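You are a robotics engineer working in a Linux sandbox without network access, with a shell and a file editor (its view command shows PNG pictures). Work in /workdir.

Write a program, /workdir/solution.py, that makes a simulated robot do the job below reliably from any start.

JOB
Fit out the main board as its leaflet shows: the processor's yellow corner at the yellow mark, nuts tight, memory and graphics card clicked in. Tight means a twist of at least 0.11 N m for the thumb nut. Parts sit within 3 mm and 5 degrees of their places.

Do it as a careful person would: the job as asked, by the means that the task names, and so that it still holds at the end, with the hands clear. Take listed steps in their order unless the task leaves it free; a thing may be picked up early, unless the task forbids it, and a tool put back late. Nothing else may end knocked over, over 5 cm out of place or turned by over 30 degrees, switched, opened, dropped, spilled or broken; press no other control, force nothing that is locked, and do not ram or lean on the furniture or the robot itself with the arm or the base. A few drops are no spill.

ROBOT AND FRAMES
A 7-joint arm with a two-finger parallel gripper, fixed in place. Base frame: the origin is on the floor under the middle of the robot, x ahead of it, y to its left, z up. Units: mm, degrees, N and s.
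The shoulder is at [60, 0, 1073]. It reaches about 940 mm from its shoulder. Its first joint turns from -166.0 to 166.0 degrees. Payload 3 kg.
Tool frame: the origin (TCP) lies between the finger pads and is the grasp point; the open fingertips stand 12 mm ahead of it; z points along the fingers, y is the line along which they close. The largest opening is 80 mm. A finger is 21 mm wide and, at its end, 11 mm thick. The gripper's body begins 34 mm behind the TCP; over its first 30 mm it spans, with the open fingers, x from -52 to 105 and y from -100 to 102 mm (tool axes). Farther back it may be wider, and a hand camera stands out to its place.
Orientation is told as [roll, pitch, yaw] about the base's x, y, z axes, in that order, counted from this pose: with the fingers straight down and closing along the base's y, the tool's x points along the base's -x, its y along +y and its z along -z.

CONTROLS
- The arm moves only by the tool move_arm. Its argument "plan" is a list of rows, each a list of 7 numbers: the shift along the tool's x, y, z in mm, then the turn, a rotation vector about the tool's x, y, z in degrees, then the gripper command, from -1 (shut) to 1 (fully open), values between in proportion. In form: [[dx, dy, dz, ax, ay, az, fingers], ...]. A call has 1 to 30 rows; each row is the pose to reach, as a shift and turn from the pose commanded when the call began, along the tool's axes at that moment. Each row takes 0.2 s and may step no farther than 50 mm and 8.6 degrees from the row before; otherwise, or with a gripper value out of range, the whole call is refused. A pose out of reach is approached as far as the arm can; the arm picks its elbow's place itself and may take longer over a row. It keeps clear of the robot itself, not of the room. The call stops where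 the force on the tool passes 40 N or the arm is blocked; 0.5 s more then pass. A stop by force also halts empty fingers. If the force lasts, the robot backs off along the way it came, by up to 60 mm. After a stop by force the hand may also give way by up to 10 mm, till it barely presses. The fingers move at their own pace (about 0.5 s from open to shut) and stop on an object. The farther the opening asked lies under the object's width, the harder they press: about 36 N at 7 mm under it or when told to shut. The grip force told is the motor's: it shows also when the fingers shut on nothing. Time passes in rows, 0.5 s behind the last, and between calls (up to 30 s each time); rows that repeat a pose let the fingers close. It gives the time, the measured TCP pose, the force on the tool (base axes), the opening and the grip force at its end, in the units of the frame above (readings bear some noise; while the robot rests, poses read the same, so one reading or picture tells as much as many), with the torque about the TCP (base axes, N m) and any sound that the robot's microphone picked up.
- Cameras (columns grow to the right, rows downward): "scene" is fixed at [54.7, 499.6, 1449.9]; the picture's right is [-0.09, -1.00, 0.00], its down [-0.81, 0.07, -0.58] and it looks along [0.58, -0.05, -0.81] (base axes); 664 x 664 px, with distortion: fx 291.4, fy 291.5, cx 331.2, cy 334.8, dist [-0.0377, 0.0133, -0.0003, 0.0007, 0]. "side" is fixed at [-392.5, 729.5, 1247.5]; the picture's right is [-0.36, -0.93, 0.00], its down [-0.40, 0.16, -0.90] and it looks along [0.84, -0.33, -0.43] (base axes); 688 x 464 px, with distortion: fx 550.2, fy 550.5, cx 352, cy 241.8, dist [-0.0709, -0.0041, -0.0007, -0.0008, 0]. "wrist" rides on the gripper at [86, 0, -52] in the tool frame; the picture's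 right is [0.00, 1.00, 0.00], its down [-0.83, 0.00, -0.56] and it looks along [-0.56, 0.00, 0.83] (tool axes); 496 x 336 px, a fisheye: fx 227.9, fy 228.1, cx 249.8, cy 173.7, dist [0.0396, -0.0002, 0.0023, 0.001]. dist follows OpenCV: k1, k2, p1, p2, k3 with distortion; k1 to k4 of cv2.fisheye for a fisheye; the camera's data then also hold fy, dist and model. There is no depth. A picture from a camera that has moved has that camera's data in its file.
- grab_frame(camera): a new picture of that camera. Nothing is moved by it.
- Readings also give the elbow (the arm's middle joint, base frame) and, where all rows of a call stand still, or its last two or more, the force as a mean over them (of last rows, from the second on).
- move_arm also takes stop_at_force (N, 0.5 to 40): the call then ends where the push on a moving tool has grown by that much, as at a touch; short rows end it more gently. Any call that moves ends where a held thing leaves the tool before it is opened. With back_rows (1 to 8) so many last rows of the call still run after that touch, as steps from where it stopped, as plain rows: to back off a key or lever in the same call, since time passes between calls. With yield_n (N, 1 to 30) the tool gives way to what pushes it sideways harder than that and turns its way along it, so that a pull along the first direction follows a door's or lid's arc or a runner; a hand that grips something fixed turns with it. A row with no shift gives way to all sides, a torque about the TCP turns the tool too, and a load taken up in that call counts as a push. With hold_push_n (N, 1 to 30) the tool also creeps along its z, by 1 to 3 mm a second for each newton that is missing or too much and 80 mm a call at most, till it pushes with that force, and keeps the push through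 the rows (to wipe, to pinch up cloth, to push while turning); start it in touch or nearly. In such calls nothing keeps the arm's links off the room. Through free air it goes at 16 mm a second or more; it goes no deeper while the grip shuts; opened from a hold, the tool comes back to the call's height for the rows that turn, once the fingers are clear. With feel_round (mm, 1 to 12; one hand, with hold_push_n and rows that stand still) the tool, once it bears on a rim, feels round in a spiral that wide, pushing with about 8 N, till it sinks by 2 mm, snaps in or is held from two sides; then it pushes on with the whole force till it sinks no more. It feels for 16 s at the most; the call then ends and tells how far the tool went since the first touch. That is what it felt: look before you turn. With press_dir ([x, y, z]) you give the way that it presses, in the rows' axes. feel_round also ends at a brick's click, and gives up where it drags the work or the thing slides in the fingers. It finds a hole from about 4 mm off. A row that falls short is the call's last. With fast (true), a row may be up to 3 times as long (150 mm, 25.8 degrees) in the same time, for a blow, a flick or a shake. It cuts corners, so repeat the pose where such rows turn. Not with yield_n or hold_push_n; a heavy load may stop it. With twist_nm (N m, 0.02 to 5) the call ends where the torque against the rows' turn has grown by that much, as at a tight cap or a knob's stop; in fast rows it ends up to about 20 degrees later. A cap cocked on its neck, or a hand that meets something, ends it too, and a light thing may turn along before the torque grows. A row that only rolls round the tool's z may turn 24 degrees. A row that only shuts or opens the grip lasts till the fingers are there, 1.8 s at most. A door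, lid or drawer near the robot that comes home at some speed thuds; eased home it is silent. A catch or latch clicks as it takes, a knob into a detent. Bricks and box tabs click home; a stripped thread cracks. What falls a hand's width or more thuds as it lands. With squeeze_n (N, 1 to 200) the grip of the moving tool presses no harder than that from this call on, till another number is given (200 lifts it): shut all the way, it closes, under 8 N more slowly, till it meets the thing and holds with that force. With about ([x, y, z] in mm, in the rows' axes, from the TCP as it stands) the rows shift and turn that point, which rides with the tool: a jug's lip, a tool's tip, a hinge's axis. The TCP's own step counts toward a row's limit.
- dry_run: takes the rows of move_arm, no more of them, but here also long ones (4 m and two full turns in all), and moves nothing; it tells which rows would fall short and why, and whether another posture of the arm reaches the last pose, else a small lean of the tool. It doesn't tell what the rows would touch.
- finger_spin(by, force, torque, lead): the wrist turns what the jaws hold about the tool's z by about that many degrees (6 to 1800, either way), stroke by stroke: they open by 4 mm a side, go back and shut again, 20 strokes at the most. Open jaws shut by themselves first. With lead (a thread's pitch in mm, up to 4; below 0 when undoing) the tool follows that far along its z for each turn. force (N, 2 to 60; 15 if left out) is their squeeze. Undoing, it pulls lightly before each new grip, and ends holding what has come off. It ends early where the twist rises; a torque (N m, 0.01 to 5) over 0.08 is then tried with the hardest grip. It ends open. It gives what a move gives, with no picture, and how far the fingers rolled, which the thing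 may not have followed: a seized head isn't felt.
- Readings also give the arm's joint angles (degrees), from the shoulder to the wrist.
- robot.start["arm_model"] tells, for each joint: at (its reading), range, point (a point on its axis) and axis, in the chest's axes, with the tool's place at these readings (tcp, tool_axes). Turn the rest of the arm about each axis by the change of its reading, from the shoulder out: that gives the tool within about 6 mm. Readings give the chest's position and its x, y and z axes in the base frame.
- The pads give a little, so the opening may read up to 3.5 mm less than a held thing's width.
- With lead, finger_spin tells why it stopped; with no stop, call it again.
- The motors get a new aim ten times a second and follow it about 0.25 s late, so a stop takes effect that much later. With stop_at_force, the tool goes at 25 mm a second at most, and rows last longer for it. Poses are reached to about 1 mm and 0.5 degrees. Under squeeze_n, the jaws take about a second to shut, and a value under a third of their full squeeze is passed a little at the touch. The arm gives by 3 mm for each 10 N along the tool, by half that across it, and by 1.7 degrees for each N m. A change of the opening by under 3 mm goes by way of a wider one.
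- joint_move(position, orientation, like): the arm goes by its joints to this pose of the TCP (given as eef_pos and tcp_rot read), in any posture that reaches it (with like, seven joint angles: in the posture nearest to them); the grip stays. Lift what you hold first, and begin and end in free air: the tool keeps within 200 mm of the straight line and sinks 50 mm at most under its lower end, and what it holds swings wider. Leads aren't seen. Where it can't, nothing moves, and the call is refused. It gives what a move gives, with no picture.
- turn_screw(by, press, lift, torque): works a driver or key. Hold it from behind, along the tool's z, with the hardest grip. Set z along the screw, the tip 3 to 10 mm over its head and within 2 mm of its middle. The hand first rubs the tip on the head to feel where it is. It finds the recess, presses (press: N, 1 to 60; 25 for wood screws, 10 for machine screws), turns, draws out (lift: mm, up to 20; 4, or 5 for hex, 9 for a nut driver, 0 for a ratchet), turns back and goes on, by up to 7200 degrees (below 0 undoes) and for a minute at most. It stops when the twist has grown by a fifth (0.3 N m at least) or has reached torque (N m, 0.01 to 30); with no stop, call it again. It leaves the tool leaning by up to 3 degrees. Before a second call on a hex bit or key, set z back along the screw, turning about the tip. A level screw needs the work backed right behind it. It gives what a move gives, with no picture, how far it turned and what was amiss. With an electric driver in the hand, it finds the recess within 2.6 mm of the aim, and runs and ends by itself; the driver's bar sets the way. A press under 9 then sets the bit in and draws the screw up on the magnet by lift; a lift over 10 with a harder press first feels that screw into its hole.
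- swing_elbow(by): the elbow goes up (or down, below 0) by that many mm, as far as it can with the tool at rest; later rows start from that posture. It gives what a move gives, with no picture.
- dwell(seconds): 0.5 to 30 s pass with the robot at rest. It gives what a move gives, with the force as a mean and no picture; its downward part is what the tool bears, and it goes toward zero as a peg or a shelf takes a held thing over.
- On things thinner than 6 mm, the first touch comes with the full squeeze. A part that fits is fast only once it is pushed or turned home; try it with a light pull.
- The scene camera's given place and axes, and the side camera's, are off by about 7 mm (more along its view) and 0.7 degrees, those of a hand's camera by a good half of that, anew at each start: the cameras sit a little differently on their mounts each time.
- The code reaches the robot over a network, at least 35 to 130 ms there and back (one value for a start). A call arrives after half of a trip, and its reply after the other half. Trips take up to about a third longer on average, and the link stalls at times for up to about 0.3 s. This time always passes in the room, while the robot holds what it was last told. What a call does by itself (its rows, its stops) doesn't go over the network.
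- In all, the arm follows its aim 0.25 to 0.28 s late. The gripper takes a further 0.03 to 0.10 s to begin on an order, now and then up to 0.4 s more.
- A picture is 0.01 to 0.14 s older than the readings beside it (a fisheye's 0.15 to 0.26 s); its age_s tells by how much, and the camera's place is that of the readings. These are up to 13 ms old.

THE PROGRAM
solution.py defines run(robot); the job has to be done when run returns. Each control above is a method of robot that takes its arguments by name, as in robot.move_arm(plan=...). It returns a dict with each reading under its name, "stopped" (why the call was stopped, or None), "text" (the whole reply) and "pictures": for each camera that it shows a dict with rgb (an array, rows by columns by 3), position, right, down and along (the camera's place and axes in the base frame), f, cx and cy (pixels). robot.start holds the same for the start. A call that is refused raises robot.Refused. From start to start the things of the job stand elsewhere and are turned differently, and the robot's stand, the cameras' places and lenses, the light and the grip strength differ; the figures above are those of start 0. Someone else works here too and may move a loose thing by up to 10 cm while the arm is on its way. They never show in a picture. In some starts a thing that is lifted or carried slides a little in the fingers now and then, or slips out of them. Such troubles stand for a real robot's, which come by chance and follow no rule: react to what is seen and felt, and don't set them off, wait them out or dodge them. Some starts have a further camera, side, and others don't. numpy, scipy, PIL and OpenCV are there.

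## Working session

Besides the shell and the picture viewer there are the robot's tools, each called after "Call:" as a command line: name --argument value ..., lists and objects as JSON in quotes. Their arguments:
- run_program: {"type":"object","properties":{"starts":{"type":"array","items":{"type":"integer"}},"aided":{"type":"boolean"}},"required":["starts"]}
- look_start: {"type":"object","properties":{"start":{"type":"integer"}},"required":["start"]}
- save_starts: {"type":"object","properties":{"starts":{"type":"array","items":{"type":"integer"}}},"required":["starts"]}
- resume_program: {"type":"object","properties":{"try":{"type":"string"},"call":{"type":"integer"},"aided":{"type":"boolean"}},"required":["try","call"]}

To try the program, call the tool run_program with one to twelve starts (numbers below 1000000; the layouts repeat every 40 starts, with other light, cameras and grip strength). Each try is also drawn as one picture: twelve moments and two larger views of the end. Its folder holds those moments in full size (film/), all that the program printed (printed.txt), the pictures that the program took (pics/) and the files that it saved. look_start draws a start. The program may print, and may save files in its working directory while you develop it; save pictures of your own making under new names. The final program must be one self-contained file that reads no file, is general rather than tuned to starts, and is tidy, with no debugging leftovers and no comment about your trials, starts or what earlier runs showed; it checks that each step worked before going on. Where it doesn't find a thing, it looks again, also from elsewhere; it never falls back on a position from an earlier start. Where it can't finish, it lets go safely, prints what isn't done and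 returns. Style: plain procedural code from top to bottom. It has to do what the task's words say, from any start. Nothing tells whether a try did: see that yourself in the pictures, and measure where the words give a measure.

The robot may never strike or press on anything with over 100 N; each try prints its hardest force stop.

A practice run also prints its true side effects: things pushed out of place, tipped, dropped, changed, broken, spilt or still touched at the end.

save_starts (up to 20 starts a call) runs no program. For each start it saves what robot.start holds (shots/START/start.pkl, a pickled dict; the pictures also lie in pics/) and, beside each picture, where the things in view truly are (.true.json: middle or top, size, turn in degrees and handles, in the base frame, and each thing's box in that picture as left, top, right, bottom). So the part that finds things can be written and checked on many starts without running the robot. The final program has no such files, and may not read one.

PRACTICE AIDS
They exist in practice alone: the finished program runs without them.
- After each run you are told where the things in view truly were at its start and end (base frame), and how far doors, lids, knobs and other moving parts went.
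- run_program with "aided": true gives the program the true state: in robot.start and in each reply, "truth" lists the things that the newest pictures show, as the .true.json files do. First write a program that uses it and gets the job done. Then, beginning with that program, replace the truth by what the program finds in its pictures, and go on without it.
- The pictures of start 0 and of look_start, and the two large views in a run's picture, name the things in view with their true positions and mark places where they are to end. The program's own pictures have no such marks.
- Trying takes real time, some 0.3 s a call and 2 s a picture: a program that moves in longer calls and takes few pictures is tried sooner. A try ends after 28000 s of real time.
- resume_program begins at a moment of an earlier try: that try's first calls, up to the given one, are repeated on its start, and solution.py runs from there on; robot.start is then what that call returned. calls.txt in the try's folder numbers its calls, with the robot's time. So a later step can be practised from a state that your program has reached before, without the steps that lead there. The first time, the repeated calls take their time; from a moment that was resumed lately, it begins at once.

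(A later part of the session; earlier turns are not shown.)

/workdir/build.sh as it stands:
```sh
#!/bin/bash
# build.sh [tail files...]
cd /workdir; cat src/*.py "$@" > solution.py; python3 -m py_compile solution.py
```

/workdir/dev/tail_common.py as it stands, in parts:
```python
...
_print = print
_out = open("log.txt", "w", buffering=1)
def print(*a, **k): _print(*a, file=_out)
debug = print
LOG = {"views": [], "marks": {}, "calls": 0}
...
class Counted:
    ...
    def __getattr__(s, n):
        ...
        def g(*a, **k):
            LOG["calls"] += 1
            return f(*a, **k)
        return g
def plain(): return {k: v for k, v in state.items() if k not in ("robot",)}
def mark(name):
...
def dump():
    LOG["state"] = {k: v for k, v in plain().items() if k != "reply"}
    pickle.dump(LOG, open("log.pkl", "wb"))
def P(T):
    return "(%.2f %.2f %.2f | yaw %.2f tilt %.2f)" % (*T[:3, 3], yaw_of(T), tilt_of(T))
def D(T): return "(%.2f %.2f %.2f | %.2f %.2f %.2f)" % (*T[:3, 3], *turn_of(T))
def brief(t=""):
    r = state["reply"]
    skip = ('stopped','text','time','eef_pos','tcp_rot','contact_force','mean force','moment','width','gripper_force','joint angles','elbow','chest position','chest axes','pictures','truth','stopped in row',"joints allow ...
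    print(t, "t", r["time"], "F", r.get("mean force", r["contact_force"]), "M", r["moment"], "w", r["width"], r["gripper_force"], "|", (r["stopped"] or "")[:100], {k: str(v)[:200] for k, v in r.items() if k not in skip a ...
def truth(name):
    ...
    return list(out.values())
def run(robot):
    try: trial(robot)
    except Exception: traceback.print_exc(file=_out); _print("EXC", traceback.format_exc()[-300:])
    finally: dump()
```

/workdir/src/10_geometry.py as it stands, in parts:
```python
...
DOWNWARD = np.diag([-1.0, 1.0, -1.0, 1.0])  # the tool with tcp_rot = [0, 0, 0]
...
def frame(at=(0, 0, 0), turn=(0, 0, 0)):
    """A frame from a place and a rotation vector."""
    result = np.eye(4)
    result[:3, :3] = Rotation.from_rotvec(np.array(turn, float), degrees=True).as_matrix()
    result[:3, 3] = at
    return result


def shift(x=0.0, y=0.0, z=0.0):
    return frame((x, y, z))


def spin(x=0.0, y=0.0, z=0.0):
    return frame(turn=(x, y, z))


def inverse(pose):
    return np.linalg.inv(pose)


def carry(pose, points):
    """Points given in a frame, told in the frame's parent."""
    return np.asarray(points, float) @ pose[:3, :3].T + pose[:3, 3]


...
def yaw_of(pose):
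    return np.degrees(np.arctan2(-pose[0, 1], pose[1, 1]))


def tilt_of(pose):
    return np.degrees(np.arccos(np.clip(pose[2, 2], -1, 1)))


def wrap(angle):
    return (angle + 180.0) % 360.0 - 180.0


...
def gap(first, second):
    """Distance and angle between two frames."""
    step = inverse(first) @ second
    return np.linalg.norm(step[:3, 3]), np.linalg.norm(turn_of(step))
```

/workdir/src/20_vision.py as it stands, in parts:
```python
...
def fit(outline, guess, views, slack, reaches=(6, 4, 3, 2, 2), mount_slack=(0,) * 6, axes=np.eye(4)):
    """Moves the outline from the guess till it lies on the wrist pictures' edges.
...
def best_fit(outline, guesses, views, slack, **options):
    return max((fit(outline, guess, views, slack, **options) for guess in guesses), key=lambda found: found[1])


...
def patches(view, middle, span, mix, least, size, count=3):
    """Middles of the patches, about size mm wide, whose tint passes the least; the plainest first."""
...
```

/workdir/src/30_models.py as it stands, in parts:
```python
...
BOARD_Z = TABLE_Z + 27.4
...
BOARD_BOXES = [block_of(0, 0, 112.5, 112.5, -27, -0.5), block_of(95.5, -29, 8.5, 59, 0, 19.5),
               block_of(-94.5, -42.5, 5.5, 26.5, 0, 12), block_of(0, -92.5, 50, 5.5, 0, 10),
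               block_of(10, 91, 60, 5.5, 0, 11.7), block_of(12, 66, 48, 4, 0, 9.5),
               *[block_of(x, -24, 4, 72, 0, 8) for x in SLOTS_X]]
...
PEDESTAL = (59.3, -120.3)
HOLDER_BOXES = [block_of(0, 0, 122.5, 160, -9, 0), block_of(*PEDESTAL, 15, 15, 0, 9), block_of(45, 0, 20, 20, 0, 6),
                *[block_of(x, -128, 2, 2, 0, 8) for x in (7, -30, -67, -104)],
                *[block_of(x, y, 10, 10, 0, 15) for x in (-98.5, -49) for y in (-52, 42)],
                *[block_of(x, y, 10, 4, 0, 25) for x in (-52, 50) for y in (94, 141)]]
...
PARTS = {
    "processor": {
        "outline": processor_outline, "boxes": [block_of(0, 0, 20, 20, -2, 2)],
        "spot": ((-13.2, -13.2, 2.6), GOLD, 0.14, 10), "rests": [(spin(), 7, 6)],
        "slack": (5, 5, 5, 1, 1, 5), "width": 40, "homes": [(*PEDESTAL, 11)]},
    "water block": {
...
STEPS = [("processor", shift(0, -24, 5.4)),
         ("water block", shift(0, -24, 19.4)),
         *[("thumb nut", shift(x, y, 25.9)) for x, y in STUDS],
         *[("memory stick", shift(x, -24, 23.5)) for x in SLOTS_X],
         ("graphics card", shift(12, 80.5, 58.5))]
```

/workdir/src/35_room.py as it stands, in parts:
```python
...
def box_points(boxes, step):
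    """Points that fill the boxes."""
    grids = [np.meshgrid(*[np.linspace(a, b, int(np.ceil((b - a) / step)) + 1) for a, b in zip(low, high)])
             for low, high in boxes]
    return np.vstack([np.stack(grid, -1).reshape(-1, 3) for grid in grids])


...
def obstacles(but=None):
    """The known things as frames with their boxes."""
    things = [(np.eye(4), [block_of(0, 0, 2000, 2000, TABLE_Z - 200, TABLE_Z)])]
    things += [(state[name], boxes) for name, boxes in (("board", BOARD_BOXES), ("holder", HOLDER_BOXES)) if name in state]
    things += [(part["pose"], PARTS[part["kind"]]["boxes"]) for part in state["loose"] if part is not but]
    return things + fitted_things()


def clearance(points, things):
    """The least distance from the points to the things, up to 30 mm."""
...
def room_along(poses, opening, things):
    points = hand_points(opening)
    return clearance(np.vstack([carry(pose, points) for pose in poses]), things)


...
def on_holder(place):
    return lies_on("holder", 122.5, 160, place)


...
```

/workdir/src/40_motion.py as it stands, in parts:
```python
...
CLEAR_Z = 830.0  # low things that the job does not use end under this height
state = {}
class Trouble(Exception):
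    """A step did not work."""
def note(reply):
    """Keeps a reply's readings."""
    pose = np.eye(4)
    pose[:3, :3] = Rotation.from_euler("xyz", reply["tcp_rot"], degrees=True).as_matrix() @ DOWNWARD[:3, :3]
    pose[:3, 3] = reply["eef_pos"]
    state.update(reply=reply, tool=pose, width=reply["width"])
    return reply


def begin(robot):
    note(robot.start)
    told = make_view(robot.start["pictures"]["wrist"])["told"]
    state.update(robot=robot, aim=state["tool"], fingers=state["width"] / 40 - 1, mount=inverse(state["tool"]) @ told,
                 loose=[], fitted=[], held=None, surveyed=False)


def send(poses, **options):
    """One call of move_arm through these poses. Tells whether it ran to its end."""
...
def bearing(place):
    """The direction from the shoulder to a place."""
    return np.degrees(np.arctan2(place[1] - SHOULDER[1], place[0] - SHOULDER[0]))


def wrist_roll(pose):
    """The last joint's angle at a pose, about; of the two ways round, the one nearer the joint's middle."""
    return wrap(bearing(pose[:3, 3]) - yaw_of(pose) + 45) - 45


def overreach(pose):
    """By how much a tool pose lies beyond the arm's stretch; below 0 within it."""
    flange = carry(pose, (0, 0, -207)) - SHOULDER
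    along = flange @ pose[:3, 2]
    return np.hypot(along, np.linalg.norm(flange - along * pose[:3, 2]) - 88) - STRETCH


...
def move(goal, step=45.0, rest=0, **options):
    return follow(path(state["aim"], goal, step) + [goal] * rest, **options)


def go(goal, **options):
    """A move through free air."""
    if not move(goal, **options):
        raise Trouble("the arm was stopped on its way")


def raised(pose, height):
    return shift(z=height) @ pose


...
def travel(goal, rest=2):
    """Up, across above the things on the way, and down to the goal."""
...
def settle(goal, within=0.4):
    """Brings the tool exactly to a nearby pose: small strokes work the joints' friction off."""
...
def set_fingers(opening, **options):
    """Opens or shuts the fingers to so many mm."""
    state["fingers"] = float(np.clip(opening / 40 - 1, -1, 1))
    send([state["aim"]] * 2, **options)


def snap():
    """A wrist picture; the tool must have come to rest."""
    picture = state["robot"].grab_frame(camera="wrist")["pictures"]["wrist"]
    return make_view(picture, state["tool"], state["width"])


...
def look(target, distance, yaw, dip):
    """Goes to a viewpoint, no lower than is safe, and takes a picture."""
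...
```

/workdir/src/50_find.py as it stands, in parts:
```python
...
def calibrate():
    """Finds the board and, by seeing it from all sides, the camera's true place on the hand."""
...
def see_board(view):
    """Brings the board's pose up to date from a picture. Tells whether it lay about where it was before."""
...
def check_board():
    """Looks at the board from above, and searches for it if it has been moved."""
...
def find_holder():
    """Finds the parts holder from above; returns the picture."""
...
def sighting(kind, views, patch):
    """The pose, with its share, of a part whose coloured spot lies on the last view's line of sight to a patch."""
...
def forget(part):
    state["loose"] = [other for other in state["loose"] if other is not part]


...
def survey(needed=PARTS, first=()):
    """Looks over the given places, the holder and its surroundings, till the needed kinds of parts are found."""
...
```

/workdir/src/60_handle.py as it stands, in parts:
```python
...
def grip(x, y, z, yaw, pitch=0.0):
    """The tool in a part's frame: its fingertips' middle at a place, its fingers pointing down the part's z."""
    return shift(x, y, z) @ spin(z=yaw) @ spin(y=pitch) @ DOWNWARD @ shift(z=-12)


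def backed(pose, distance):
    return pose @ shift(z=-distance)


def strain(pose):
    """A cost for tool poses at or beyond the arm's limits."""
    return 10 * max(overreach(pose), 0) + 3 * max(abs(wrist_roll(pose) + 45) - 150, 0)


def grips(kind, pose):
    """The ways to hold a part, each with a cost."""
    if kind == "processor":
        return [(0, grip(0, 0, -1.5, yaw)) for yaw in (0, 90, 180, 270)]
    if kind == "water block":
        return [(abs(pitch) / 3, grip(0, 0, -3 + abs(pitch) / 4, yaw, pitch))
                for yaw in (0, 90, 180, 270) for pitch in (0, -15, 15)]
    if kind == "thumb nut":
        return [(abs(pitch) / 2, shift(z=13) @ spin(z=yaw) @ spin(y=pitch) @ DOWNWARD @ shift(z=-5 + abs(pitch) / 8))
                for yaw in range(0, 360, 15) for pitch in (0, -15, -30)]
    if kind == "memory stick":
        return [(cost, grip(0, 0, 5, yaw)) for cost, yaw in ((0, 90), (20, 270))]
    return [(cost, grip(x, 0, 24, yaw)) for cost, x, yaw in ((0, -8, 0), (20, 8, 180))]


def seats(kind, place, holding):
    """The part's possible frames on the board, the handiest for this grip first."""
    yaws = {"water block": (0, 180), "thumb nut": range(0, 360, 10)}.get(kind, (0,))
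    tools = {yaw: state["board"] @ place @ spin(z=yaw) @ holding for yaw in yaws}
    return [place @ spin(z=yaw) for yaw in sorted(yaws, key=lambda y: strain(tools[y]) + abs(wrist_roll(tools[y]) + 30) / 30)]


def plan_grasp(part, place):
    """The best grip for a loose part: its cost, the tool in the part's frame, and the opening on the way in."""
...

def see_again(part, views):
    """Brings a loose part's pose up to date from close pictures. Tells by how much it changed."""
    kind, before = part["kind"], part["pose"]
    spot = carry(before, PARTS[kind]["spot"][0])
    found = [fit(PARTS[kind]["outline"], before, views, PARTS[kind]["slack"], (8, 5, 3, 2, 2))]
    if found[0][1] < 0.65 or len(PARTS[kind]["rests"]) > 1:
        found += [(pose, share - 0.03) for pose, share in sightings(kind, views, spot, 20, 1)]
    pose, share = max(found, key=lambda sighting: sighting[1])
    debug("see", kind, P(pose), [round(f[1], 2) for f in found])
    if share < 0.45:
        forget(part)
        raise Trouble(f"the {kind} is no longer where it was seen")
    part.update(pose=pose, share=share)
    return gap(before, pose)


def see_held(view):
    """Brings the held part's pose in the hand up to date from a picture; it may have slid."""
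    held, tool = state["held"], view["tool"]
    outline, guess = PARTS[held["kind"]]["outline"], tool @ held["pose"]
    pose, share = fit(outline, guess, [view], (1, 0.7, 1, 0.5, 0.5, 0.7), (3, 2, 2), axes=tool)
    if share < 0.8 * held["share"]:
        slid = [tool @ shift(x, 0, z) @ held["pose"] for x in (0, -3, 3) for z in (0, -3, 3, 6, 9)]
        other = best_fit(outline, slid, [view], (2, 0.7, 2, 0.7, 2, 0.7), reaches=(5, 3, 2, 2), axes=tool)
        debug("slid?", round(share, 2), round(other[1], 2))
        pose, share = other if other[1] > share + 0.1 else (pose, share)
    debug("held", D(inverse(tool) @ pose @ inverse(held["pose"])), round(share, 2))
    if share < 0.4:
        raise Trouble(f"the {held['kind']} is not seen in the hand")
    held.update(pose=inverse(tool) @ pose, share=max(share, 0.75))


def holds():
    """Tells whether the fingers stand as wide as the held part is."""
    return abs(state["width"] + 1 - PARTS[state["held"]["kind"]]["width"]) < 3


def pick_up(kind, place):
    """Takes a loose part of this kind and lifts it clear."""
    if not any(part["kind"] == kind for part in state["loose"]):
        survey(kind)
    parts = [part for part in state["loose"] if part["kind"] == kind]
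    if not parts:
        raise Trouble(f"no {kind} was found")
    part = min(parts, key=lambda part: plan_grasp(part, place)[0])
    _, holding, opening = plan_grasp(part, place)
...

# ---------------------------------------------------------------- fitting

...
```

```bash
cd /workdir && python3 - <<'E'
p='src/60_handle.py'; s=open(p).read()
a=s.index('def see_again'); b=s.index('def holds')
s=s[:a]+'''def see_again(part, views):
    """Brings a loose part's pose up to date from close pictures. Tells by how much it changed."""
    kind, before = part["kind"], part["pose"]
    spot, mix, least, size = PARTS[kind]["spot"]
    found = [fit(PARTS[kind]["outline"], before, views, PARTS[kind]["slack"], (8, 5, 3, 2, 2))]
    if found[0][1] < 0.65 or len(PARTS[kind]["rests"]) > 1:
        for patch in [carry(before, spot), *patches(views[-1], carry(before, spot), 25, mix, least, size, 1)]:
            pose, share = sighting(kind, views, patch)
            found.append((pose, share - 0.03))
    pose, share = max(found, key=lambda option: option[1])
    debug("see", kind, P(pose), [round(f[1], 2) for f in found])
    if share < 0.48:
        forget(part)
        raise Trouble(f"the {kind} is no longer where it was seen")
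    part.update(pose=pose, share=share)
    return gap(before, pose)


def see_held(view):
    """Brings the held part's pose in the hand up to date from a picture; it may have slid since it was gripped."""
    held, tool = state["held"], view["tool"]
    outline = PARTS[held["kind"]]["outline"]
    pose, share = fit(outline, tool @ held["gripped"], [view], (0.4, 0.7, 0.4, 0.5, 0.3, 0.7), (4, 3, 2, 2), axes=tool)
    if share < 0.8 * held["share"]:
        slid = [tool @ shift(x, 0, z) @ held["gripped"] for x in (0, -3, 3) for z in (0, -3, 3, 6, 9)]
        other = best_fit(outline, slid, [view], (1.5, 0.7, 2, 0.7, 1.5, 0.7), reaches=(5, 3, 2, 2), axes=tool)
        debug("slid?", round(share, 2), round(other[1], 2))
        if other[1] > share + 0.12:
            pose, share = other
            held["gripped"] = inverse(tool) @ pose
    debug("held", D(inverse(tool) @ pose @ inverse(held["pose"])), round(share, 2))
    if share < 0.4 or not holds():
        raise Trouble(f"the {held['kind']} is not seen in the hand")
    held.update(pose=inverse(tool) @ pose, share=max(share, 0.75))


'''+s[b:]
a=s.index('def pick_up'); b=s.index('# ---------------------------------------------------------------- fitting')
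s=s[:a]+'''def close_on(tool, name):
    """Lowers the open fingers gently round a thing and shuts them."""
    settle(backed(tool, 28), 1.2)
    if not move(backed(tool, 1), step=4, stop_at_force=6):
        raise Trouble(f"the fingers met something on their way to the {name}")
    settle(tool, 0.6)
    set_fingers(0)


def pick_up(kind, place):
    """Takes a loose part of this kind and lifts it clear."""
    part = min(loose_parts(kind), key=lambda part: plan_grasp(part, place)[0])
    _, holding, opening = plan_grasp(part, place)
    middle, yaw = part["pose"][:3, 3], yaw_of(part["pose"] @ holding)
    side = -60 if wrap(yaw - bearing(middle)) > 0 else 60
    views = [look(middle, 150, yaw + side, 52)]
    see_again(part, views)
    for _ in range(3):
        cost, holding, opening = plan_grasp(part, place)
        debug("grasp", kind, round(cost), D(holding))
        if cost > 150:
            raise Trouble(f"the {kind} cannot be reached where it lies")
        set_fingers(opening)
        travel(backed(part["pose"] @ holding, 45))
        views.append(snap())
        if np.less(see_again(part, views), (4, 8)).all():
            break
    close_on(part["pose"] @ holding, kind)
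    forget(part)
    gripped = inverse(state["tool"]) @ part["pose"]
    state["held"] = {"kind": kind, "pose": gripped, "gripped": gripped, "share": 0.85, "from": part["pose"]}
    brief("shut")
    if not holds():
        raise Trouble(f"the fingers missed the {kind}")
    go(raised(state["aim"], 35), step=6, rest=2)
    see_held(snap())


def let_go(distance=45):
    """Opens the fingers a little and draws them back."""
    state["held"] = None
    set_fingers(min(state["width"] + 10, 80))
    go(backed(state["aim"], distance), step=15, rest=2)


'''
open(p,'w').write(s)

p='src/50_find.py'; s=open(p).read()
s+='''

def loose_parts(kind):
    """The loose parts of a kind; they are searched for if none is known."""
    for _ in range(2):
        parts = [part for part in state["loose"] if part["kind"] == kind]
        if parts:
            return parts
        survey([kind])
    raise Trouble(f"no {kind} was found")
'''
open(p,'w').write(s)
E
cat > src/65_drag.py <<'E'
# ---------------------------------------------------------------- bringing things within reach

# Sturdy places to pinch: the board's port block and power socket, and the holder's empty processor stand.
BOARD_HANDLES = [(grip(95.5, y, 9.5, yaw), 17) for y in (-70, -29, 12) for yaw in (90, 270)] + \
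                [(grip(-94.5, -42.5, 3.5, yaw), 11) for yaw in (90, 270)]
HOLDER_HANDLES = [(grip(*PEDESTAL, 2.5, yaw), 30) for yaw in (0, 90, 180, 270)]


def drag(name, handles, way):
    """Pinches the board or the holder and slides it over the table, with all that lies on it."""
    things = obstacles()

    def cost(handle):
        tool = state[name] @ handle[0]
        room = room_along([backed(tool, back) for back in (0, 20)], handle[1] + 9, things)
        return strain(tool) + strain(shift(*way) @ tool) + abs(wrist_roll(tool) + 20) / 30 + 200 * max(0.5 - room, 0)

    holding, width = min(handles, key=cost)
    debug("drag", name, way, round(cost((holding, width))))
    if cost((holding, width)) > 100:
        raise Trouble(f"the {name} cannot be reached")
    set_fingers(width + 9)
    travel(backed(state[name] @ holding, 45))
    close_on(state[name] @ holding, name)
    start = state["tool"][:3, 3]
    arrived = abs(state["width"] + 1 - width) < 3 and move(shift(*way) @ state["aim"], step=5, rest=2, stop_at_force=25)
    brief("dragged")
    moved = shift(*((state["tool"][:3, 3] - start) * (1, 1, 0)))
    if name == "holder":
        for part in state["loose"]:
            part["pose"] = moved @ part["pose"] if on_holder(part["pose"][:3, 3]) else part["pose"]
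        state["holder drawn"] = moved @ state["holder drawn"]
    state[name] = moved @ state[name]
    let_go()
    if not arrived:
        raise Trouble(f"the {name} did not slide")


def way_in(tools, points, others):
    """The slide toward the table's front that brings the tool poses within reach, and its points past other things."""
    options = []
    for turn in (0, -15, 15, -30, 30):
        direction = carry(spin(z=yaw_of(state["holder"]) + turn), (0, -1, 0))
        for length in range(20, 150, 5):
            if max(overreach(shift(*(length * direction)) @ tool) for tool in tools) < -10:
                room = min(clearance(points + step * direction, others) for step in range(5, length + 1, 5))
                options.append((abs(turn) + length + 100 * max(3 - room, 0), length * direction))
                break
    if not options:
        raise Trouble("a place is too far away")
    return min(options, key=lambda option: option[0])[1]


def loose_things(parts):
    return [(part["pose"], PARTS[part["kind"]]["boxes"]) for part in parts]


def fetch_board():
    """Draws the board nearer if a place on it that is still to be filled lies out of reach."""
    tools = [raised(state["board"] @ place @ grips(kind)[0][1], height)
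             for kind, place in STEPS[len(state["fitted"]):] for height in (0, 45)]
    if max(map(overreach, tools)) > 0:
        points = carry(state["board"], box_points(BOARD_BOXES[:1], 10))
        way = way_in(tools, points, [(state["holder"], HOLDER_BOXES[:1])] + loose_things(state["loose"]))
        check_board()
        drag("board", BOARD_HANDLES, way)
        check_board()


def fetch_holder(kind):
    """Draws the holder nearer if a part of this kind stands on it out of reach."""
    parts = [part for part in loose_parts(kind) if on_holder(part["pose"][:3, 3])]
    tools = [backed(part["pose"] @ grips(kind)[0][1], back) for part in parts for back in (0, 45)]
    if tools and max(map(overreach, tools)) > 0:
        points = carry(state["holder"], box_points(HOLDER_BOXES[:1], 10))
        beside = [part for part in state["loose"] if not on_holder(part["pose"][:3, 3])]
        way = way_in(tools, points, [(state["board"], BOARD_BOXES[:1])] + loose_things(beside))
        find_holder()
        drag("holder", HOLDER_HANDLES, way)


def return_holder():
    """Slides the holder back by as much as it was drawn."""
    way = -state["holder drawn"][:3, 3]
    if np.linalg.norm(way) > 10:
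        find_holder()
        drag("holder", HOLDER_HANDLES, way)


E
cat > src/70_fit.py <<'E'
# ---------------------------------------------------------------- fitting

# For each part: the height over its seat from which it is aimed, how exactly, and the height under which it is in.
ENTRY = {"processor": (5.5, 0.35, 1.4), "water block": (15, 0.7, 4), "thumb nut": (13.5, 0.5, 8.8),
         "memory stick": (14, 0.6, 7), "graphics card": (14, 0.6, 7)}
PITCH = 0.8  # of the studs' thread
TIGHT = 0.2  # N m


def over(seat, height):
    """The tool's pose with the held part so high over its seat."""
    return raised(state["board"] @ seat, height) @ inverse(state["held"]["pose"])


def offset_from(seat):
    """The held part's frame, told from its seat."""
    return inverse(state["board"] @ seat) @ state["tool"] @ state["held"]["pose"]


def aim_at(seat, height, within):
    """Holds the part exactly over its seat, by pictures that show both."""
    for _ in range(4):
        settle(over(seat, height), within)
        view = snap()
        see_held(view)
        if not see_board(view):
            raise Trouble("the main board is no longer where it was seen")
        debug("aim", D(offset_from(seat)))
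        if np.linalg.norm(offset_from(seat)[:2, 3]) < within and offset_from(seat)[2, 3] > height - 2:
            return


def push_down(force, rows, **options):
    send([state["aim"]] * rows, hold_push_n=force, press_dir=list(map(float, -state["aim"][2, :3])), **options)


def set_in(place):
    """Carries the held part to its place and lowers it in. Returns the seat that it took."""
    kind = state["held"]["kind"]
    aim_height, within, inside = ENTRY[kind]
    for _ in range(3):
        seat = seats(kind, place, inverse(state["held"]["pose"]))[0]
        travel(over(seat, aim_height + 30))
        view = snap()
        see_held(view)
        if see_board(view):
            break
        check_board()
    for attempt in range(4):
        aim_at(seat, aim_height, within)
        move(over(seat, -3), step=1.2, stop_at_force=4)
        brief("down " + D(offset_from(seat)))
        if offset_from(seat)[2, 3] > inside:
            push_down(9 if kind in ("memory stick", "graphics card") else 4, 7)
            brief("lean " + D(offset_from(seat)))
        if offset_from(seat)[2, 3] > inside and attempt:
            push_down(7, 3, feel_round=1.5)
            brief("feel " + D(offset_from(seat)))
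        if offset_from(seat)[2, 3] <= inside:
            return seat
        go(raised(state["aim"], aim_height - offset_from(seat)[2, 3]), step=3)
    raise Trouble(f"the {kind} does not go in")


def press_home(seat):
    """Pushes the held part down till its latch has clicked, and eases off."""
    for force in (15, 22, 28):
        push_down(force, 8)
        brief("press " + D(offset_from(seat)))
        if state["clicked"] and force > 15:
            break
    push_down(2, 3)
    if not state["clicked"]:
        raise Trouble(f"the {state['held']['kind']} did not click in")


def see_fitted(kind, seat, view, heights=(0,)):
    """A part's frame told from its seat, and the share of its outline that shows there."""
    see_board(view)
    place = state["board"] @ seat
    pose, share = best_fit(PARTS[kind]["outline"], [raised(place, z) for z in heights], [view], (1, 1, 2, 1, 1, 1))
    debug("fitted?", kind, D(inverse(place) @ pose), round(share, 2))
    return inverse(place) @ pose, share


def tighten(seat):
    """Spins the nut down its stud till it is tight. The fingertips stay just above the water block."""
    height, yaw = offset_from(seat)[2, 3], yaw_of(state["tool"])
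    if tilt_of(state["tool"] @ DOWNWARD) > 3:
        let_go(30)
        yaw = bearing(state["tool"][:3, 3]) + 45
        go(frame(carry(state["board"] @ seat, (0, 0, height + 45)), (0, 0, yaw)) @ DOWNWARD, step=10)
    state["held"] = None
    for _ in range(7):
        set_fingers(24)
        settle(frame(carry(state["board"] @ seat, (0, 0, 17.3 + max(height, 0))), (0, 0, yaw)) @ DOWNWARD, 0.6)
        by = np.clip(360 * (height + 0.8) / PITCH, 300, 1080)
        reply = note(state["robot"].finger_spin(by=float(by), lead=PITCH, force=20, torque=TIGHT))
        state["aim"], state["fingers"], yaw = state["tool"], state["width"] / 40 - 1, yaw_of(state["tool"])
        brief("spin %d " % by + D(inverse(state["board"] @ seat) @ state["tool"] @ DOWNWARD))
        offset, share = see_fitted("thumb nut", seat, snap(), (0, 2, 4, 6))
        if share < 0.45 or np.linalg.norm(offset[:2, 3]) > 3:
            raise Trouble("the thumb nut is not on its stud")
        height = offset[2, 3]
        if "twist" in (reply["stopped"] or "") and height < 1.2:
            return
    raise Trouble("the thumb nut does not get tight")


def check_fitted(kind, seat):
    """Looks whether a part sits in its place, if need be from a second side."""
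    view = snap()
    for turn in (50, -50, None):
        offset, share = see_fitted(kind, seat, view)
        distance, angle = gap(np.eye(4), offset)
        if share > 0.5 and distance < 2.2 and angle < 3.5:
            return
        if turn:
            middle = (state["board"] @ seat)[:3, 3]
            view = look(middle, 170, bearing(middle) + turn, 55)
    raise Trouble(f"the {kind} does not sit in its place")


def install(kind, place):
    """Takes a part, unless it is held already, and fits it."""
    if not state["held"]:
        fetch_board()
        if kind in ("memory stick", "graphics card"):
            fetch_holder(kind)
        pick_up(kind, place)
    state["clicked"] = False
    seat = set_in(place)
    if kind == "thumb nut":
        tighten(seat)
    elif kind in ("memory stick", "graphics card"):
        press_home(seat)
    let_go()
    check_fitted(kind, seat)
    state["fitted"].append((kind, seat))


# ---------------------------------------------------------------- the job

def recover():
    """After a trouble: frees the hand, rises, and looks where the things are now."""
    where = state["tool"][:3, 3]
    if state["held"] and not holds():
        state["held"] = None
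    if not state["held"]:
        set_fingers(min(state["width"] + 10, 80))
    move(raised(state["aim"], max(CLEAR_Z + 20 - where[2], 0)), step=8)
    check_board()
    if not state["held"]:
        set_fingers(80)
        survey([STEPS[len(state["fitted"])][0]], [where * (1, 1, 0) + (0, 0, BOARD_Z)])


def persist(action, *arguments):
    """Does a step, and tries again after a trouble."""
    for attempt in range(6):
        try:
            if attempt:
                recover()
            return action(*arguments)
        except Trouble as trouble:
            debug("TROUBLE", trouble)
            brief()
            last = trouble
    raise last


def put_back():
    """Sets a held part down where it was taken."""
    if state["held"] and holds():
        tool = state["held"]["from"] @ inverse(state["held"]["pose"])
        travel(raised(tool, 35))
        move(raised(tool, -3), step=2, stop_at_force=4)
    let_go()


def run(robot):
    begin(robot)
    home = state["tool"]
    try:
        calibrate()
        survey()
        for kind, place in STEPS:
            debug("=====", kind)
            persist(install, kind, place)
    except (Trouble, robot.Refused) as trouble:
        left = ", ".join(kind for kind, _ in STEPS[len(state["fitted"]):])
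        print(f"Stopped: {trouble}. Not fitted: {left}.")
    try:
        if state["held"]:
            put_back()
        persist(return_holder)
        travel(home)
    except (Trouble, robot.Refused) as trouble:
        print(f"Not tidied up: {trouble}.")
E
python3 - <<'E'
p='/workdir/src/60_handle.py'; s=open(p).read()
s=s.replace("def grips(kind, pose):","def grips(kind):").replace("grips(kind, pose):","grips(kind):")
s=s.replace("for yaw in range(0, 360, 15) for pitch in (0, -15, -30)]","for yaw in range(0, 360, 15) for pitch in (0, -15, -30, -45)]")
open(p,'w').write(s)
p='/workdir/src/40_motion.py'; s=open(p).read()
s=s.replace('''    state.update(reply=reply, tool=pose, width=reply["width"])
''','''    state.update(reply=reply, tool=pose, width=reply["width"])
    if "snap" in str(reply.get("heard")) or "click" in str(reply.get("heard")):
        state["clicked"] = True
''')
s=s.replace('''loose=[], fitted=[], held=None, surveyed=False)''','''loose=[], fitted=[], held=None, surveyed=False, clicked=False)
    state["holder drawn"] = np.eye(4)''')
open(p,'w').write(s)
p='/workdir/dev/tail_common.py'; s=open(p).read()
s=s.replace('''            LOG["calls"] += 1
            return f(*a, **k)''','''            LOG["calls"] += 1
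            t = time.time(); r = f(*a, **k); c = LOG.setdefault("real", {}).setdefault(n, [0, 0]); c[0] += 1; c[1] += time.time() - t
            if r.get("heard"): print("   heard", r["heard"], "t", r.get("time"))
            return r''')
s=s.replace('''def run(robot):
    try: trial(robot)''','''_run = run
def trial(robot): _run(Counted(robot))
T0 = time.time()
def run(robot):
    try: trial(robot)''')
s=s.replace('''    finally: dump()''','''    finally:
        print("END real %.0f cpu %.0f" % (time.time() - T0, time.process_time()), {k: (v[0], round(v[1])) for k, v in LOG.get("real", {}).items()}, "fitted", len(state.get("fitted", []))); dump()''')
s=s.replace('''def print(*a, **k): _print(*a, file=_out)
debug = print''','''def debug(*a, **k): _print(*a, file=_out)
def print(*a, **k):
    debug(*a)
    if str(a[0] if a else "").startswith(("Stopped", "Not ", "END")): _print(*a)''')
s=s.replace("\"joints allow a turn about the tool's z of\",","\"joints allow a turn about the tool's z of\",'stops so far',").replace('(r["stopped"] or "")[:100]','(r["stopped"] or "")[:60]')
open(p,'w').write(s)
E
cat > dev/t_torque.py <<'E'
_tighten=tighten
def nut_yaw(seat):
    c=(state["board"]@seat)[:3,3]
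    for cam in ("wrist","scene"):
        for t in state["robot"].grab_frame(camera=cam).get("truth",[]):
            if t["name"]=="thumb nut" and np.linalg.norm(np.array(t["centre"])-c)<8: return t
def tighten(seat):
    global TIGHT
    if len(state["fitted"])!=2 or "truth" not in state["robot"].start: return _tighten(seat)
    TIGHT=0.09; _tighten(seat); print("TQ",nut_yaw(seat))
    for tq in (0.12,0.16,0.2,0.25,0.3,0.4,0.6):
        settle(frame(carry(state["board"] @ seat, (0, 0, 17.3)), (0, 0, yaw_of(state["tool"]))) @ DOWNWARD, 0.6)
        note(state["robot"].finger_spin(by=300, lead=PITCH, force=20, torque=tq))
        state["aim"], state["fingers"] = state["tool"], state["width"] / 40 - 1
        brief("TQ %.2f yaw %s"%(tq,(nut_yaw(seat) or {}).get("yaw"))); see_fitted("thumb nut", seat, snap())
    print(state["reply"]["text"])
    TIGHT=0.2
E
./build.sh dev/tail_common.py dev/t_torque.py
```

```text
(no output)
```

Call:
run_program --starts '[0,26,11]' --aided true

```text
start 0: the program ran to its end; ended at 1607 s after 421 calls; force stops 0; side effects: none; picture: runs/018_start0/film.png
truly, at the start (base frame, mm): main board middle [537.0, 375.0, 765.0], turned 55.0 degrees; processor middle [334.0, 490.0, 760.0], turned -45.0 degrees; water block middle [438.0, 598.0, 766.0], turned 124.0 degrees; thumb nut middle [249.0, 601.0, 762.0], turned -124.0 degrees; thumb nut middle [129.0, 627.0, 753.0], turned -144.0 degrees; thumb nut middle [226.0, 521.0, 753.0], turned -116.0 degrees; thumb nut middle [247.0, 476.0, 753.0], turned -78.0 degrees; memory stick middle [304.0, 684.0, 769.0], turned -45.0 degrees; memory stick middle [339.0, 648.0, 769.0], turned -45.0 degrees; graphics card middle [459.0, 701.0, 805.0], turned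 -45.0 degrees; keycap middle [662.0, 163.0, 746.0], turned -50.0 degrees; keycap middle [701.0, 202.0, 746.0], turned -39.0 degrees; keycap middle [699.0, 126.0, 746.0], turned -42.0 degrees; keycap middle [740.0, 240.0, 746.0], turned -50.0 degrees; keycap middle [738.0, 165.0, 746.0], turned -45.0 degrees
truly, at the end (base frame, mm): main board middle [536.0, 375.0, 765.0], turned 56.0 degrees; processor middle [556.0, 361.0, 773.0], turned 55.0 degrees; water block middle [556.0, 360.0, 787.0], turned -124.0 degrees; thumb nut middle [545.0, 415.0, 794.0], turned -164.0 degrees; thumb nut middle [610.0, 371.0, 794.0], turned 134.0 degrees; thumb nut middle [501.0, 351.0, 794.0], turned -174.0 degrees; thumb nut middle [566.0, 307.0, 794.0], turned -132.0 degrees; memory stick middle [595.0, 418.0, 790.0], turned 56.0 degrees; memory stick middle [517.0, 304.0, 790.0], turned 56.0 degrees; graphics card middle [475.0, 429.0, 826.0], turned 55.0 degrees; keycap middle [662.0, 163.0, 746.0], turned -50.0 degrees; keycap middle [701.0, 202.0, 746.0], turned -39.0 degrees; keycap middle [699.0, 126.0, 746.0], turned -42.0 degrees; keycap middle [740.0, 240.0, 746.0], turned -50.0 degrees; keycap middle [738.0, 165.0, 746.0], turned -45.0 degrees
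END real 1184 cpu 64 {'grab_frame': (102, 139), 'move_arm': (296, 341), 'finger_spin': (23, 642)} fitted 9

start 26: the program ran to its end; ended at 1111 s after 275 calls; force stops 0; side effects: none; picture: runs/018_start26/film.png
truly, at the start (base frame, mm): main board middle [641.0, 488.0, 765.0], turned -149.0 degrees; processor middle [370.0, 525.0, 760.0], turned -45.0 degrees; water block middle [444.0, 621.0, 767.0], turned -45.0 degrees; thumb nut middle [349.0, 799.0, 753.0], turned 72.0 degrees; thumb nut middle [271.0, 730.0, 753.0], turned 172.0 degrees; thumb nut middle [288.0, 555.0, 762.0], turned -85.0 degrees; thumb nut middle [252.0, 563.0, 753.0], turned -45.0 degrees; memory stick middle [339.0, 719.0, 769.0], turned -45.0 degrees; memory stick middle [374.0, 684.0, 769.0], turned -45.0 degrees; graphics card middle [494.0, 737.0, 805.0], turned -45.0 degrees
truly, at the end (base frame, mm): main board middle [600.0, 456.0, 765.0], turned -145.0 degrees; processor middle [587.0, 476.0, 773.0], turned -145.0 degrees; water block middle [587.0, 475.0, 787.0], turned 35.0 degrees; thumb nut middle [349.0, 799.0, 753.0], turned 72.0 degrees; thumb nut middle [596.0, 530.0, 794.0], turned 119.0 degrees; thumb nut middle [288.0, 555.0, 762.0], turned -85.0 degrees; thumb nut middle [577.0, 421.0, 794.0], turned -98.0 degrees; memory stick middle [339.0, 719.0, 769.0], turned -45.0 degrees; memory stick middle [374.0, 684.0, 769.0], turned -45.0 degrees; graphics card middle [494.0, 737.0, 805.0], turned -45.0 degrees
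Stopped: the thumb nut is no longer where it was seen. Not fitted: thumb nut, thumb nut, thumb nut, memory stick, memory stick, graphics card.
END real 842 cpu 108 {'grab_frame': (89, 128), 'move_arm': (169, 222), 'finger_spin': (17, 381)} fitted 3

start 11: the program ran to its end; ended at 0 s after 3 calls; force stops 0; side effects: none; picture: runs/018_start11/film.png
truly, at the start (base frame, mm): main board middle [687.0, -174.0, 765.0], turned -95.0 degrees; processor middle [533.0, 60.0, 760.0], turned -90.0 degrees; water block middle [637.0, 22.0, 762.0], turned 81.0 degrees; thumb nut middle [566.0, 270.0, 753.0], turned 117.0 degrees; thumb nut middle [502.0, 280.0, 753.0], turned -8.0 degrees; thumb nut middle [547.0, 137.0, 762.0], turned 177.0 degrees; thumb nut middle [478.0, 106.0, 753.0], turned 52.0 degrees; memory stick middle [648.0, 219.0, 769.0], turned -90.0 degrees; memory stick middle [648.0, 169.0, 769.0], turned -90.0 degrees; graphics card middle [771.0, 121.0, 805.0], turned -90.0 degrees; keycap middle [533.0, -403.0, 746.0], turned -95.0 degrees; keycap middle [588.0, -403.0, 746.0], turned -84.0 degrees; keycap middle [533.0, -455.0, 746.0], turned -87.0 degrees; keycap middle [588.0, -455.0, 746.0], turned -90.0 degrees; keycap middle [643.0, -403.0, 746.0], turned -95.0 degrees; keycap middle [643.0, -455.0, 746.0], turned -87.0 degrees
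truly, at the end (base frame, mm): main board middle [687.0, -174.0, 765.0], turned -95.0 degrees; processor middle [533.0, 60.0, 760.0], turned -90.0 degrees; water block middle [637.0, 22.0, 762.0], turned 81.0 degrees; thumb nut middle [566.0, 270.0, 753.0], turned 117.0 degrees; thumb nut middle [502.0, 280.0, 753.0], turned -8.0 degrees; thumb nut middle [547.0, 137.0, 762.0], turned 177.0 degrees; thumb nut middle [478.0, 106.0, 753.0], turned 52.0 degrees; memory stick middle [648.0, 219.0, 769.0], turned -90.0 degrees; memory stick middle [648.0, 169.0, 769.0], turned -90.0 degrees; graphics card middle [771.0, 121.0, 805.0], turned -90.0 degrees; keycap middle [533.0, -403.0, 746.0], turned -95.0 degrees; keycap middle [588.0, -403.0, 746.0], turned -84.0 degrees; keycap middle [533.0, -455.0, 746.0], turned -87.0 degrees; keycap middle [588.0, -455.0, 746.0], turned -90.0 degrees; keycap middle [643.0, -403.0, 746.0], turned -95.0 degrees; keycap middle [643.0, -455.0, 746.0], turned -87.0 degrees
Stopped: 1.0025 is not a number from -1 to 1. Not fitted: processor, water block, thumb nut, thumb nut, thumb nut, thumb nut, memory stick, memory stick, graphics card.
Not tidied up: 1.0025 is not a number from -1 to 1.
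END real 2 cpu 1 {'grab_frame': (1, 2)} fitted 0
```

```bash
cd /workdir; grep 'TQ\|^spin\|fitted?\|=====\|TROUBLE\|heard\|drag\|^press\|^down\|^lean\|^feel\|slid' runs/018_start0/log.txt | cut -c1-240
```

```text
===== processor
slid? 0.65 0.69
down (0.14 -0.24 0.98 | 0.12 -0.03 -0.01) t 95.1 F [-1.0, 0.0, -0.7] M [-0.02, 0.06, 0.09] w 38.9 36.0 | stopped in row 6: the force on the tool changed by as much a 
fitted? processor (0.15 -0.24 0.57 | 0.07 -0.04 -0.15) 0.82
===== water block
down (0.36 0.34 0.40 | 0.09 -0.04 0.27) t 130.3 F [0.8, 0.2, -2.3] M [-0.01, 0.0, -0.01] w 49.4 35.9 | stopped in row 15: the force on the tool changed by as much  
fitted? water block (0.22 0.28 0.08 | -0.16 0.01 0.05) 0.86
===== thumb nut
down (0.34 -0.08 4.40 | -0.00 0.00 -0.14) t 178.1 F [-0.4, -0.3, -0.4] M [-0.01, -0.03, 0.01] w 13.7 35.7 | stopped in row 10: the force on the tool changed by as much  
spin 1080 (0.59 0.13 20.20 | -0.68 0.71 -80.44) t 249.6 F [-0.06, -0.06, -0.1] M [0.0, 0.01, 0.01] w 24.9 0.1 |  {'fingers rolled': '1070.0', 'strokes': '7'}
fitted? thumb nut (-0.14 -0.43 2.14 | 0.01 -0.04 0.00) 0.83
spin 1080 (0.26 -0.07 17.71 | -1.07 -0.09 -80.91) t 321.1 F [-0.45, -0.25, -0.04] M [0.0, -0.02, 0.0] w 24.9 0.1 |  {'fingers rolled': '1080.0', 'strokes': '7'}
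fitted? thumb nut (-0.20 -0.37 0.18 | -0.14 0.14 0.00) 0.8
spin 439 (0.33 0.73 17.93 | -0.04 -0.30 74.98) t 344.1 F [-0.1, 0.07, 0.11] M [0.01, 0.01, -0.01] w 24.9 0.0 | the twist at the wrist rose to the torque asked for {'fingers rolled': '11.0', 'strokes': '2'}
fitted? thumb nut (-0.22 -0.58 0.64 | 0.12 -0.01 -0.00) 0.8
TQ {'name': 'thumb nut', 'centre': [567.0, 307.0, 794.0], 'size': [16.0, 16.0, 26.0], 'yaw': -115.0, 'tilt': 0, 'foot_top_z': [781.0, 807.0]}
TQ 0.12 yaw -123.0 t 357.8 F [-0.11, 0.05, -0.19] M [0.0, 0.0, -0.01] w 24.9 0.0 | the twist at the wrist rose to the torque asked for {'fingers rolled': '1.0', 'strokes': '2'}
fitted? thumb nut (0.02 -0.09 0.27 | 0.07 0.15 0.00) 0.82
TQ 0.16 yaw -126.0 t 393.5 F [-0.13, 0.11, 0.01] M [-0.02, 0.0, 0.0] w 24.3 0.1 | the twist at the wrist rose to the torque asked for {'fingers rolled': '176.0', 'strokes': '5'}
fitted? thumb nut (-0.12 -0.09 0.14 | 0.07 0.06 -0.00) 0.81
TQ 0.20 yaw -127.0 t 425.2 F [-0.12, 0.0, -0.07] M [0.0, -0.04, 0.01] w 24.6 0.1 |  {'fingers rolled': '300.0', 'strokes': '3'}
fitted? thumb nut (-0.06 -0.17 0.09 | 0.00 -0.04 0.00) 0.91
TQ 0.25 yaw -129.0 t 457.8 F [0.0, 0.13, -0.18] M [0.02, -0.04, 0.0] w 24.6 0.0 |  {'fingers rolled': '300.0', 'strokes': '3'}
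fitted? thumb nut (-0.19 -0.05 0.30 | 0.16 0.08 -0.00) 0.87
TQ 0.30 yaw -130.0 t 488.0 F [-0.31, -0.18, -0.07] M [0.01, 0.0, 0.03] w 24.6 0.1 |  {'fingers rolled': '300.0', 'strokes': '3'}
fitted? thumb nut (-0.16 -0.11 0.17 | 0.02 0.02 -0.00) 0.83
TQ 0.40 yaw -131.0 t 509.7 F [0.01, -0.17, 0.43] M [0.02, -0.02, -0.01] w 24.2 0.0 |  {'fingers rolled': '300.0', 'strokes': '3'}
fitted? thumb nut (-0.02 -0.21 0.02 | 0.01 -0.14 0.00) 0.87
TQ 0.60 yaw -132.0 t 543.7 F [-0.01, 0.41, -0.17] M [-0.01, 0.01, 0.01] w 23.6 0.1 |  {'fingers rolled': '300.0', 'strokes': '3'}
fitted? thumb nut (-0.23 -0.06 0.38 | 0.08 0.11 -0.00) 0.89
fitted? thumb nut (0.01 0.00 -0.29 | 0.01 0.01 0.00) 0.76
===== thumb nut
down (-0.18 -0.26 4.46 | -0.00 0.14 0.08) t 589.6 F [0.5, 0.7, 0.1] M [0.01, 0.01, -0.03] w 14.4 36.3 | stopped in row 9: the force on the tool changed by as much a 
spin 1080 (-0.60 0.15 19.99 | 0.01 -0.53 -71.13) t 657.2 F [-0.11, -0.18, 0.04] M [0.02, 0.02, 0.0] w 24.7 0.0 |  {'fingers rolled': '1060.0', 'strokes': '7'}
fitted? thumb nut (0.16 -0.04 2.21 | 0.06 -0.14 0.00) 0.92
spin 1080 (0.48 -0.17 18.58 | -0.48 0.61 -71.95) t 732.1 F [-0.15, 0.32, 0.23] M [-0.01, -0.02, 0.01] w 24.4 0.0 |  {'fingers rolled': '1080.0', 'strokes': '7'}
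fitted? thumb nut (0.31 -0.20 0.10 | 0.03 -0.35 0.00) 0.9
spin 403 (-0.21 -0.36 16.39 | -0.37 0.39 64.70) t 781.6 F [-0.11, -0.11, -0.05] M [-0.01, 0.01, 0.01] w 23.8 0.0 |  {'fingers rolled': '403.0', 'strokes': '4'}
fitted? thumb nut (0.25 0.05 0.01 | 0.01 0.05 0.00) 0.83
spin 365 (0.41 0.39 17.49 | 0.21 -0.36 58.98) t 823.0 F [0.03, 0.04, -0.11] M [0.03, -0.01, 0.01] w 24.6 0.0 |  {'fingers rolled': '366.0', 'strokes': '4'}
fitted? thumb nut (0.15 -0.00 0.05 | 0.01 -0.03 0.00) 0.88
spin 381 (0.27 0.27 17.47 | 0.01 -0.10 13.46) t 858.6 F [0.03, -0.08, 0.02] M [0.01, 0.01, 0.01] w 24.6 0.2 | the twist at the wrist rose to the torque asked for {'fingers rolled': '220.0', 'strokes': '4'}
fitted? thumb nut (0.46 -0.22 0.18 | -0.01 -0.02 0.00) 0.83
fitted? thumb nut (0.41 -0.28 -0.24 | -0.04 -0.17 0.00) 0.82
===== thumb nut
down (0.22 1.10 8.07 | 0.12 -0.04 0.06) t 902.1 F [-0.7, -0.1, 0.3] M [-0.04, 0.0, 0.01] w 14.5 35.6 | stopped in row 7: the force on the tool changed by as much a 
spin 1080 (0.45 0.09 23.62 | -0.47 0.75 -45.34) t 969.1 F [-0.15, -0.05, -0.07] M [-0.01, 0.0, -0.01] w 24.9 0.0 |  {'fingers rolled': '1050.0', 'strokes': '7'}
fitted? thumb nut (-0.44 -0.14 2.43 | -0.01 -0.03 0.00) 0.85
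spin 1080 (-0.63 -0.16 18.45 | 0.20 0.47 -46.23) t 1041.5 F [0.23, -0.2, 0.13] M [0.02, -0.01, 0.02] w 24.9 0.1 |  {'fingers rolled': '1080.0', 'strokes': '7'}
fitted? thumb nut (-0.40 -0.08 0.38 | 0.00 0.09 0.00) 0.8
spin 529 (-0.23 -0.49 17.77 | 0.09 0.61 -35.52) t 1090.9 F [0.21, 0.02, -0.09] M [-0.01, -0.02, -0.01] w 24.9 0.0 |  {'fingers rolled': '530.0', 'strokes': '4'}
fitted? thumb nut (0.01 -0.11 0.09 | -0.07 0.10 0.00) 0.85
spin 399 (-0.12 0.08 16.17 | -0.09 0.07 105.26) t 1132.2 F [-0.05, 0.06, -0.06] M [0.02, -0.02, -0.04] w 24.9 0.0 |  {'fingers rolled': '399.0', 'strokes': '4'}
fitted? thumb nut (0.09 -0.02 0.19 | -0.10 -0.17 0.00) 0.89
spin 444 (-0.17 -0.12 17.15 | 0.35 -0.29 99.43) t 1165.0 F [0.2, -0.17, -0.09] M [-0.04, 0.0, -0.01] w 24.5 0.2 | the twist at the wrist rose to the torque asked for {'fingers rolled': '182.0', 'strokes': '4'}
fitted? thumb nut (0.17 -0.30 0.31 | -0.01 -0.16 0.00) 0.87
fitted? thumb nut (0.11 -0.05 -0.30 | -0.03 -0.11 0.00) 0.78
===== thumb nut
down (-0.03 -0.25 4.78 | 0.12 -0.09 -0.10) t 1212.5 F [0.3, -1.0, 0.9] M [-0.02, -0.02, -0.02] w 14.4 36.4 | stopped in row 9: the force on the tool changed by as much a 
spin 1080 (0.08 0.32 20.39 | 0.06 1.00 -71.10) t 1275.5 F [-0.08, 0.14, -0.04] M [-0.01, -0.06, -0.02] w 24.9 0.1 |  {'fingers rolled': '1060.0', 'strokes': '7'}
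fitted? thumb nut (0.02 -0.07 2.28 | 0.09 0.05 0.00) 0.83
spin 1080 (0.12 -0.09 18.18 | -0.20 0.81 -71.99) t 1346.9 F [-0.12, -0.01, -0.02] M [-0.01, 0.0, -0.01] w 24.9 0.1 |  {'fingers rolled': '1080.0', 'strokes': '7'}
fitted? thumb nut (0.35 -0.25 -0.01 | -0.06 -0.13 0.00) 0.85
spin 353 (0.12 -0.08 16.96 | -0.36 0.13 72.40) t 1387.2 F [0.2, 0.09, -0.05] M [-0.06, 0.03, 0.03] w 24.2 0.2 | the twist at the wrist rose to the torque asked for {'fingers rolled': '205.0', 'strokes': '4'}
fitted? thumb nut (0.13 0.06 0.16 | 0.06 0.07 0.00) 0.83
fitted? thumb nut (0.11 0.08 -0.14 | 0.02 -0.09 0.00) 0.83
===== memory stick
slid? 0.41 0.63
slid? 0.54 0.82
down (-0.10 0.41 6.76 | 0.00 -0.22 0.16) t 1423.2 F [0.4, 1.2, -1.5] M [0.04, 0.05, 0.09] w 6.2 36.1 | stopped in row 9: the force on the tool changed by as much a 
   heard snap t 1425.4
press (0.63 -0.24 0.05 | 0.20 -0.22 0.15) t 1425.4 F [-1.54, -0.32, 10.61] M [0.09, 0.22, 0.01] w 6.2 36.1 |  {'heard': 'snap'}
press (0.85 -0.24 -0.04 | 0.10 -0.22 0.16) t 1427.6 F [-4.39, -2.28, 20.81] M [-0.03, 0.2, 0.02] w 6.2 36.0 |  
fitted? memory stick (0.25 0.07 -0.86 | -0.42 0.06 0.06) 0.94
===== memory stick
slid? 0.46 0.62
slid? 0.44 0.62
down (-0.61 0.35 9.30 | -0.04 0.01 0.08) t 1474.9 F [0.2, 0.3, -0.4] M [-0.02, -0.04, 0.04] w 6.4 35.8 | stopped in row 6: the force on the tool changed by as much a 
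lean (-0.09 -1.26 3.30 | -0.04 -0.09 0.07) t 1476.9 F [1.21, -1.46, 5.47] M [-0.01, -0.01, -0.02] w 6.4 36.2 |  
   heard snap t 1479.1
press (0.74 -0.83 -0.90 | -0.54 -0.09 0.07) t 1479.1 F [-2.2, -2.69, 11.96] M [-0.23, -0.1, 0.05] w 6.4 36.4 |  {'heard': 'snap'}
press (0.91 -0.83 -1.00 | -0.44 -0.19 0.07) t 1481.3 F [-5.13, -3.99, 20.86] M [-0.25, 0.01, 0.06] w 6.4 36.1 |  
fitted? memory stick (0.35 0.16 -0.99 | -0.18 0.14 -0.05) 0.94
===== graphics card
drag holder [-21.24 -21.19   0.  ] 1
dragged t 1517.8 F [2.47, 2.35, -0.14] M [-0.08, -0.22, -0.3] w 29.7 35.4 |  
down (-0.67 -0.51 0.48 | -0.20 -0.16 -0.09) t 1565.5 F [0.1, 0.3, -2.4] M [0.0, 0.08, -0.02] w 36.8 36.0 | stopped in row 15: the force on the tool changed by as much  
   heard snap t 1567.7
press (-0.56 -0.83 -0.79 | 0.10 -0.36 -0.19) t 1567.7 F [-1.08, -3.31, 8.71] M [0.14, -0.19, -0.25] w 36.8 35.8 |  {'heard': 'snap'}
press (-0.38 -0.90 -0.84 | -0.00 -0.66 -0.19) t 1569.8 F [-3.53, -6.21, 17.04] M [0.03, 0.62, 0.04] w 36.8 35.7 |  
fitted? graphics card (-0.21 -0.18 -2.39 | 0.08 -0.44 -0.21) 0.88
fitted? graphics card (-0.82 -0.70 0.70 | 0.40 0.17 -0.03) 0.84
drag holder [20.6 19.1 -0. ] 1
dragged t 1599.8 F [-2.76, -2.63, 2.99] M [-0.02, -0.12, 0.01] w 29.6 35.7 |  
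```

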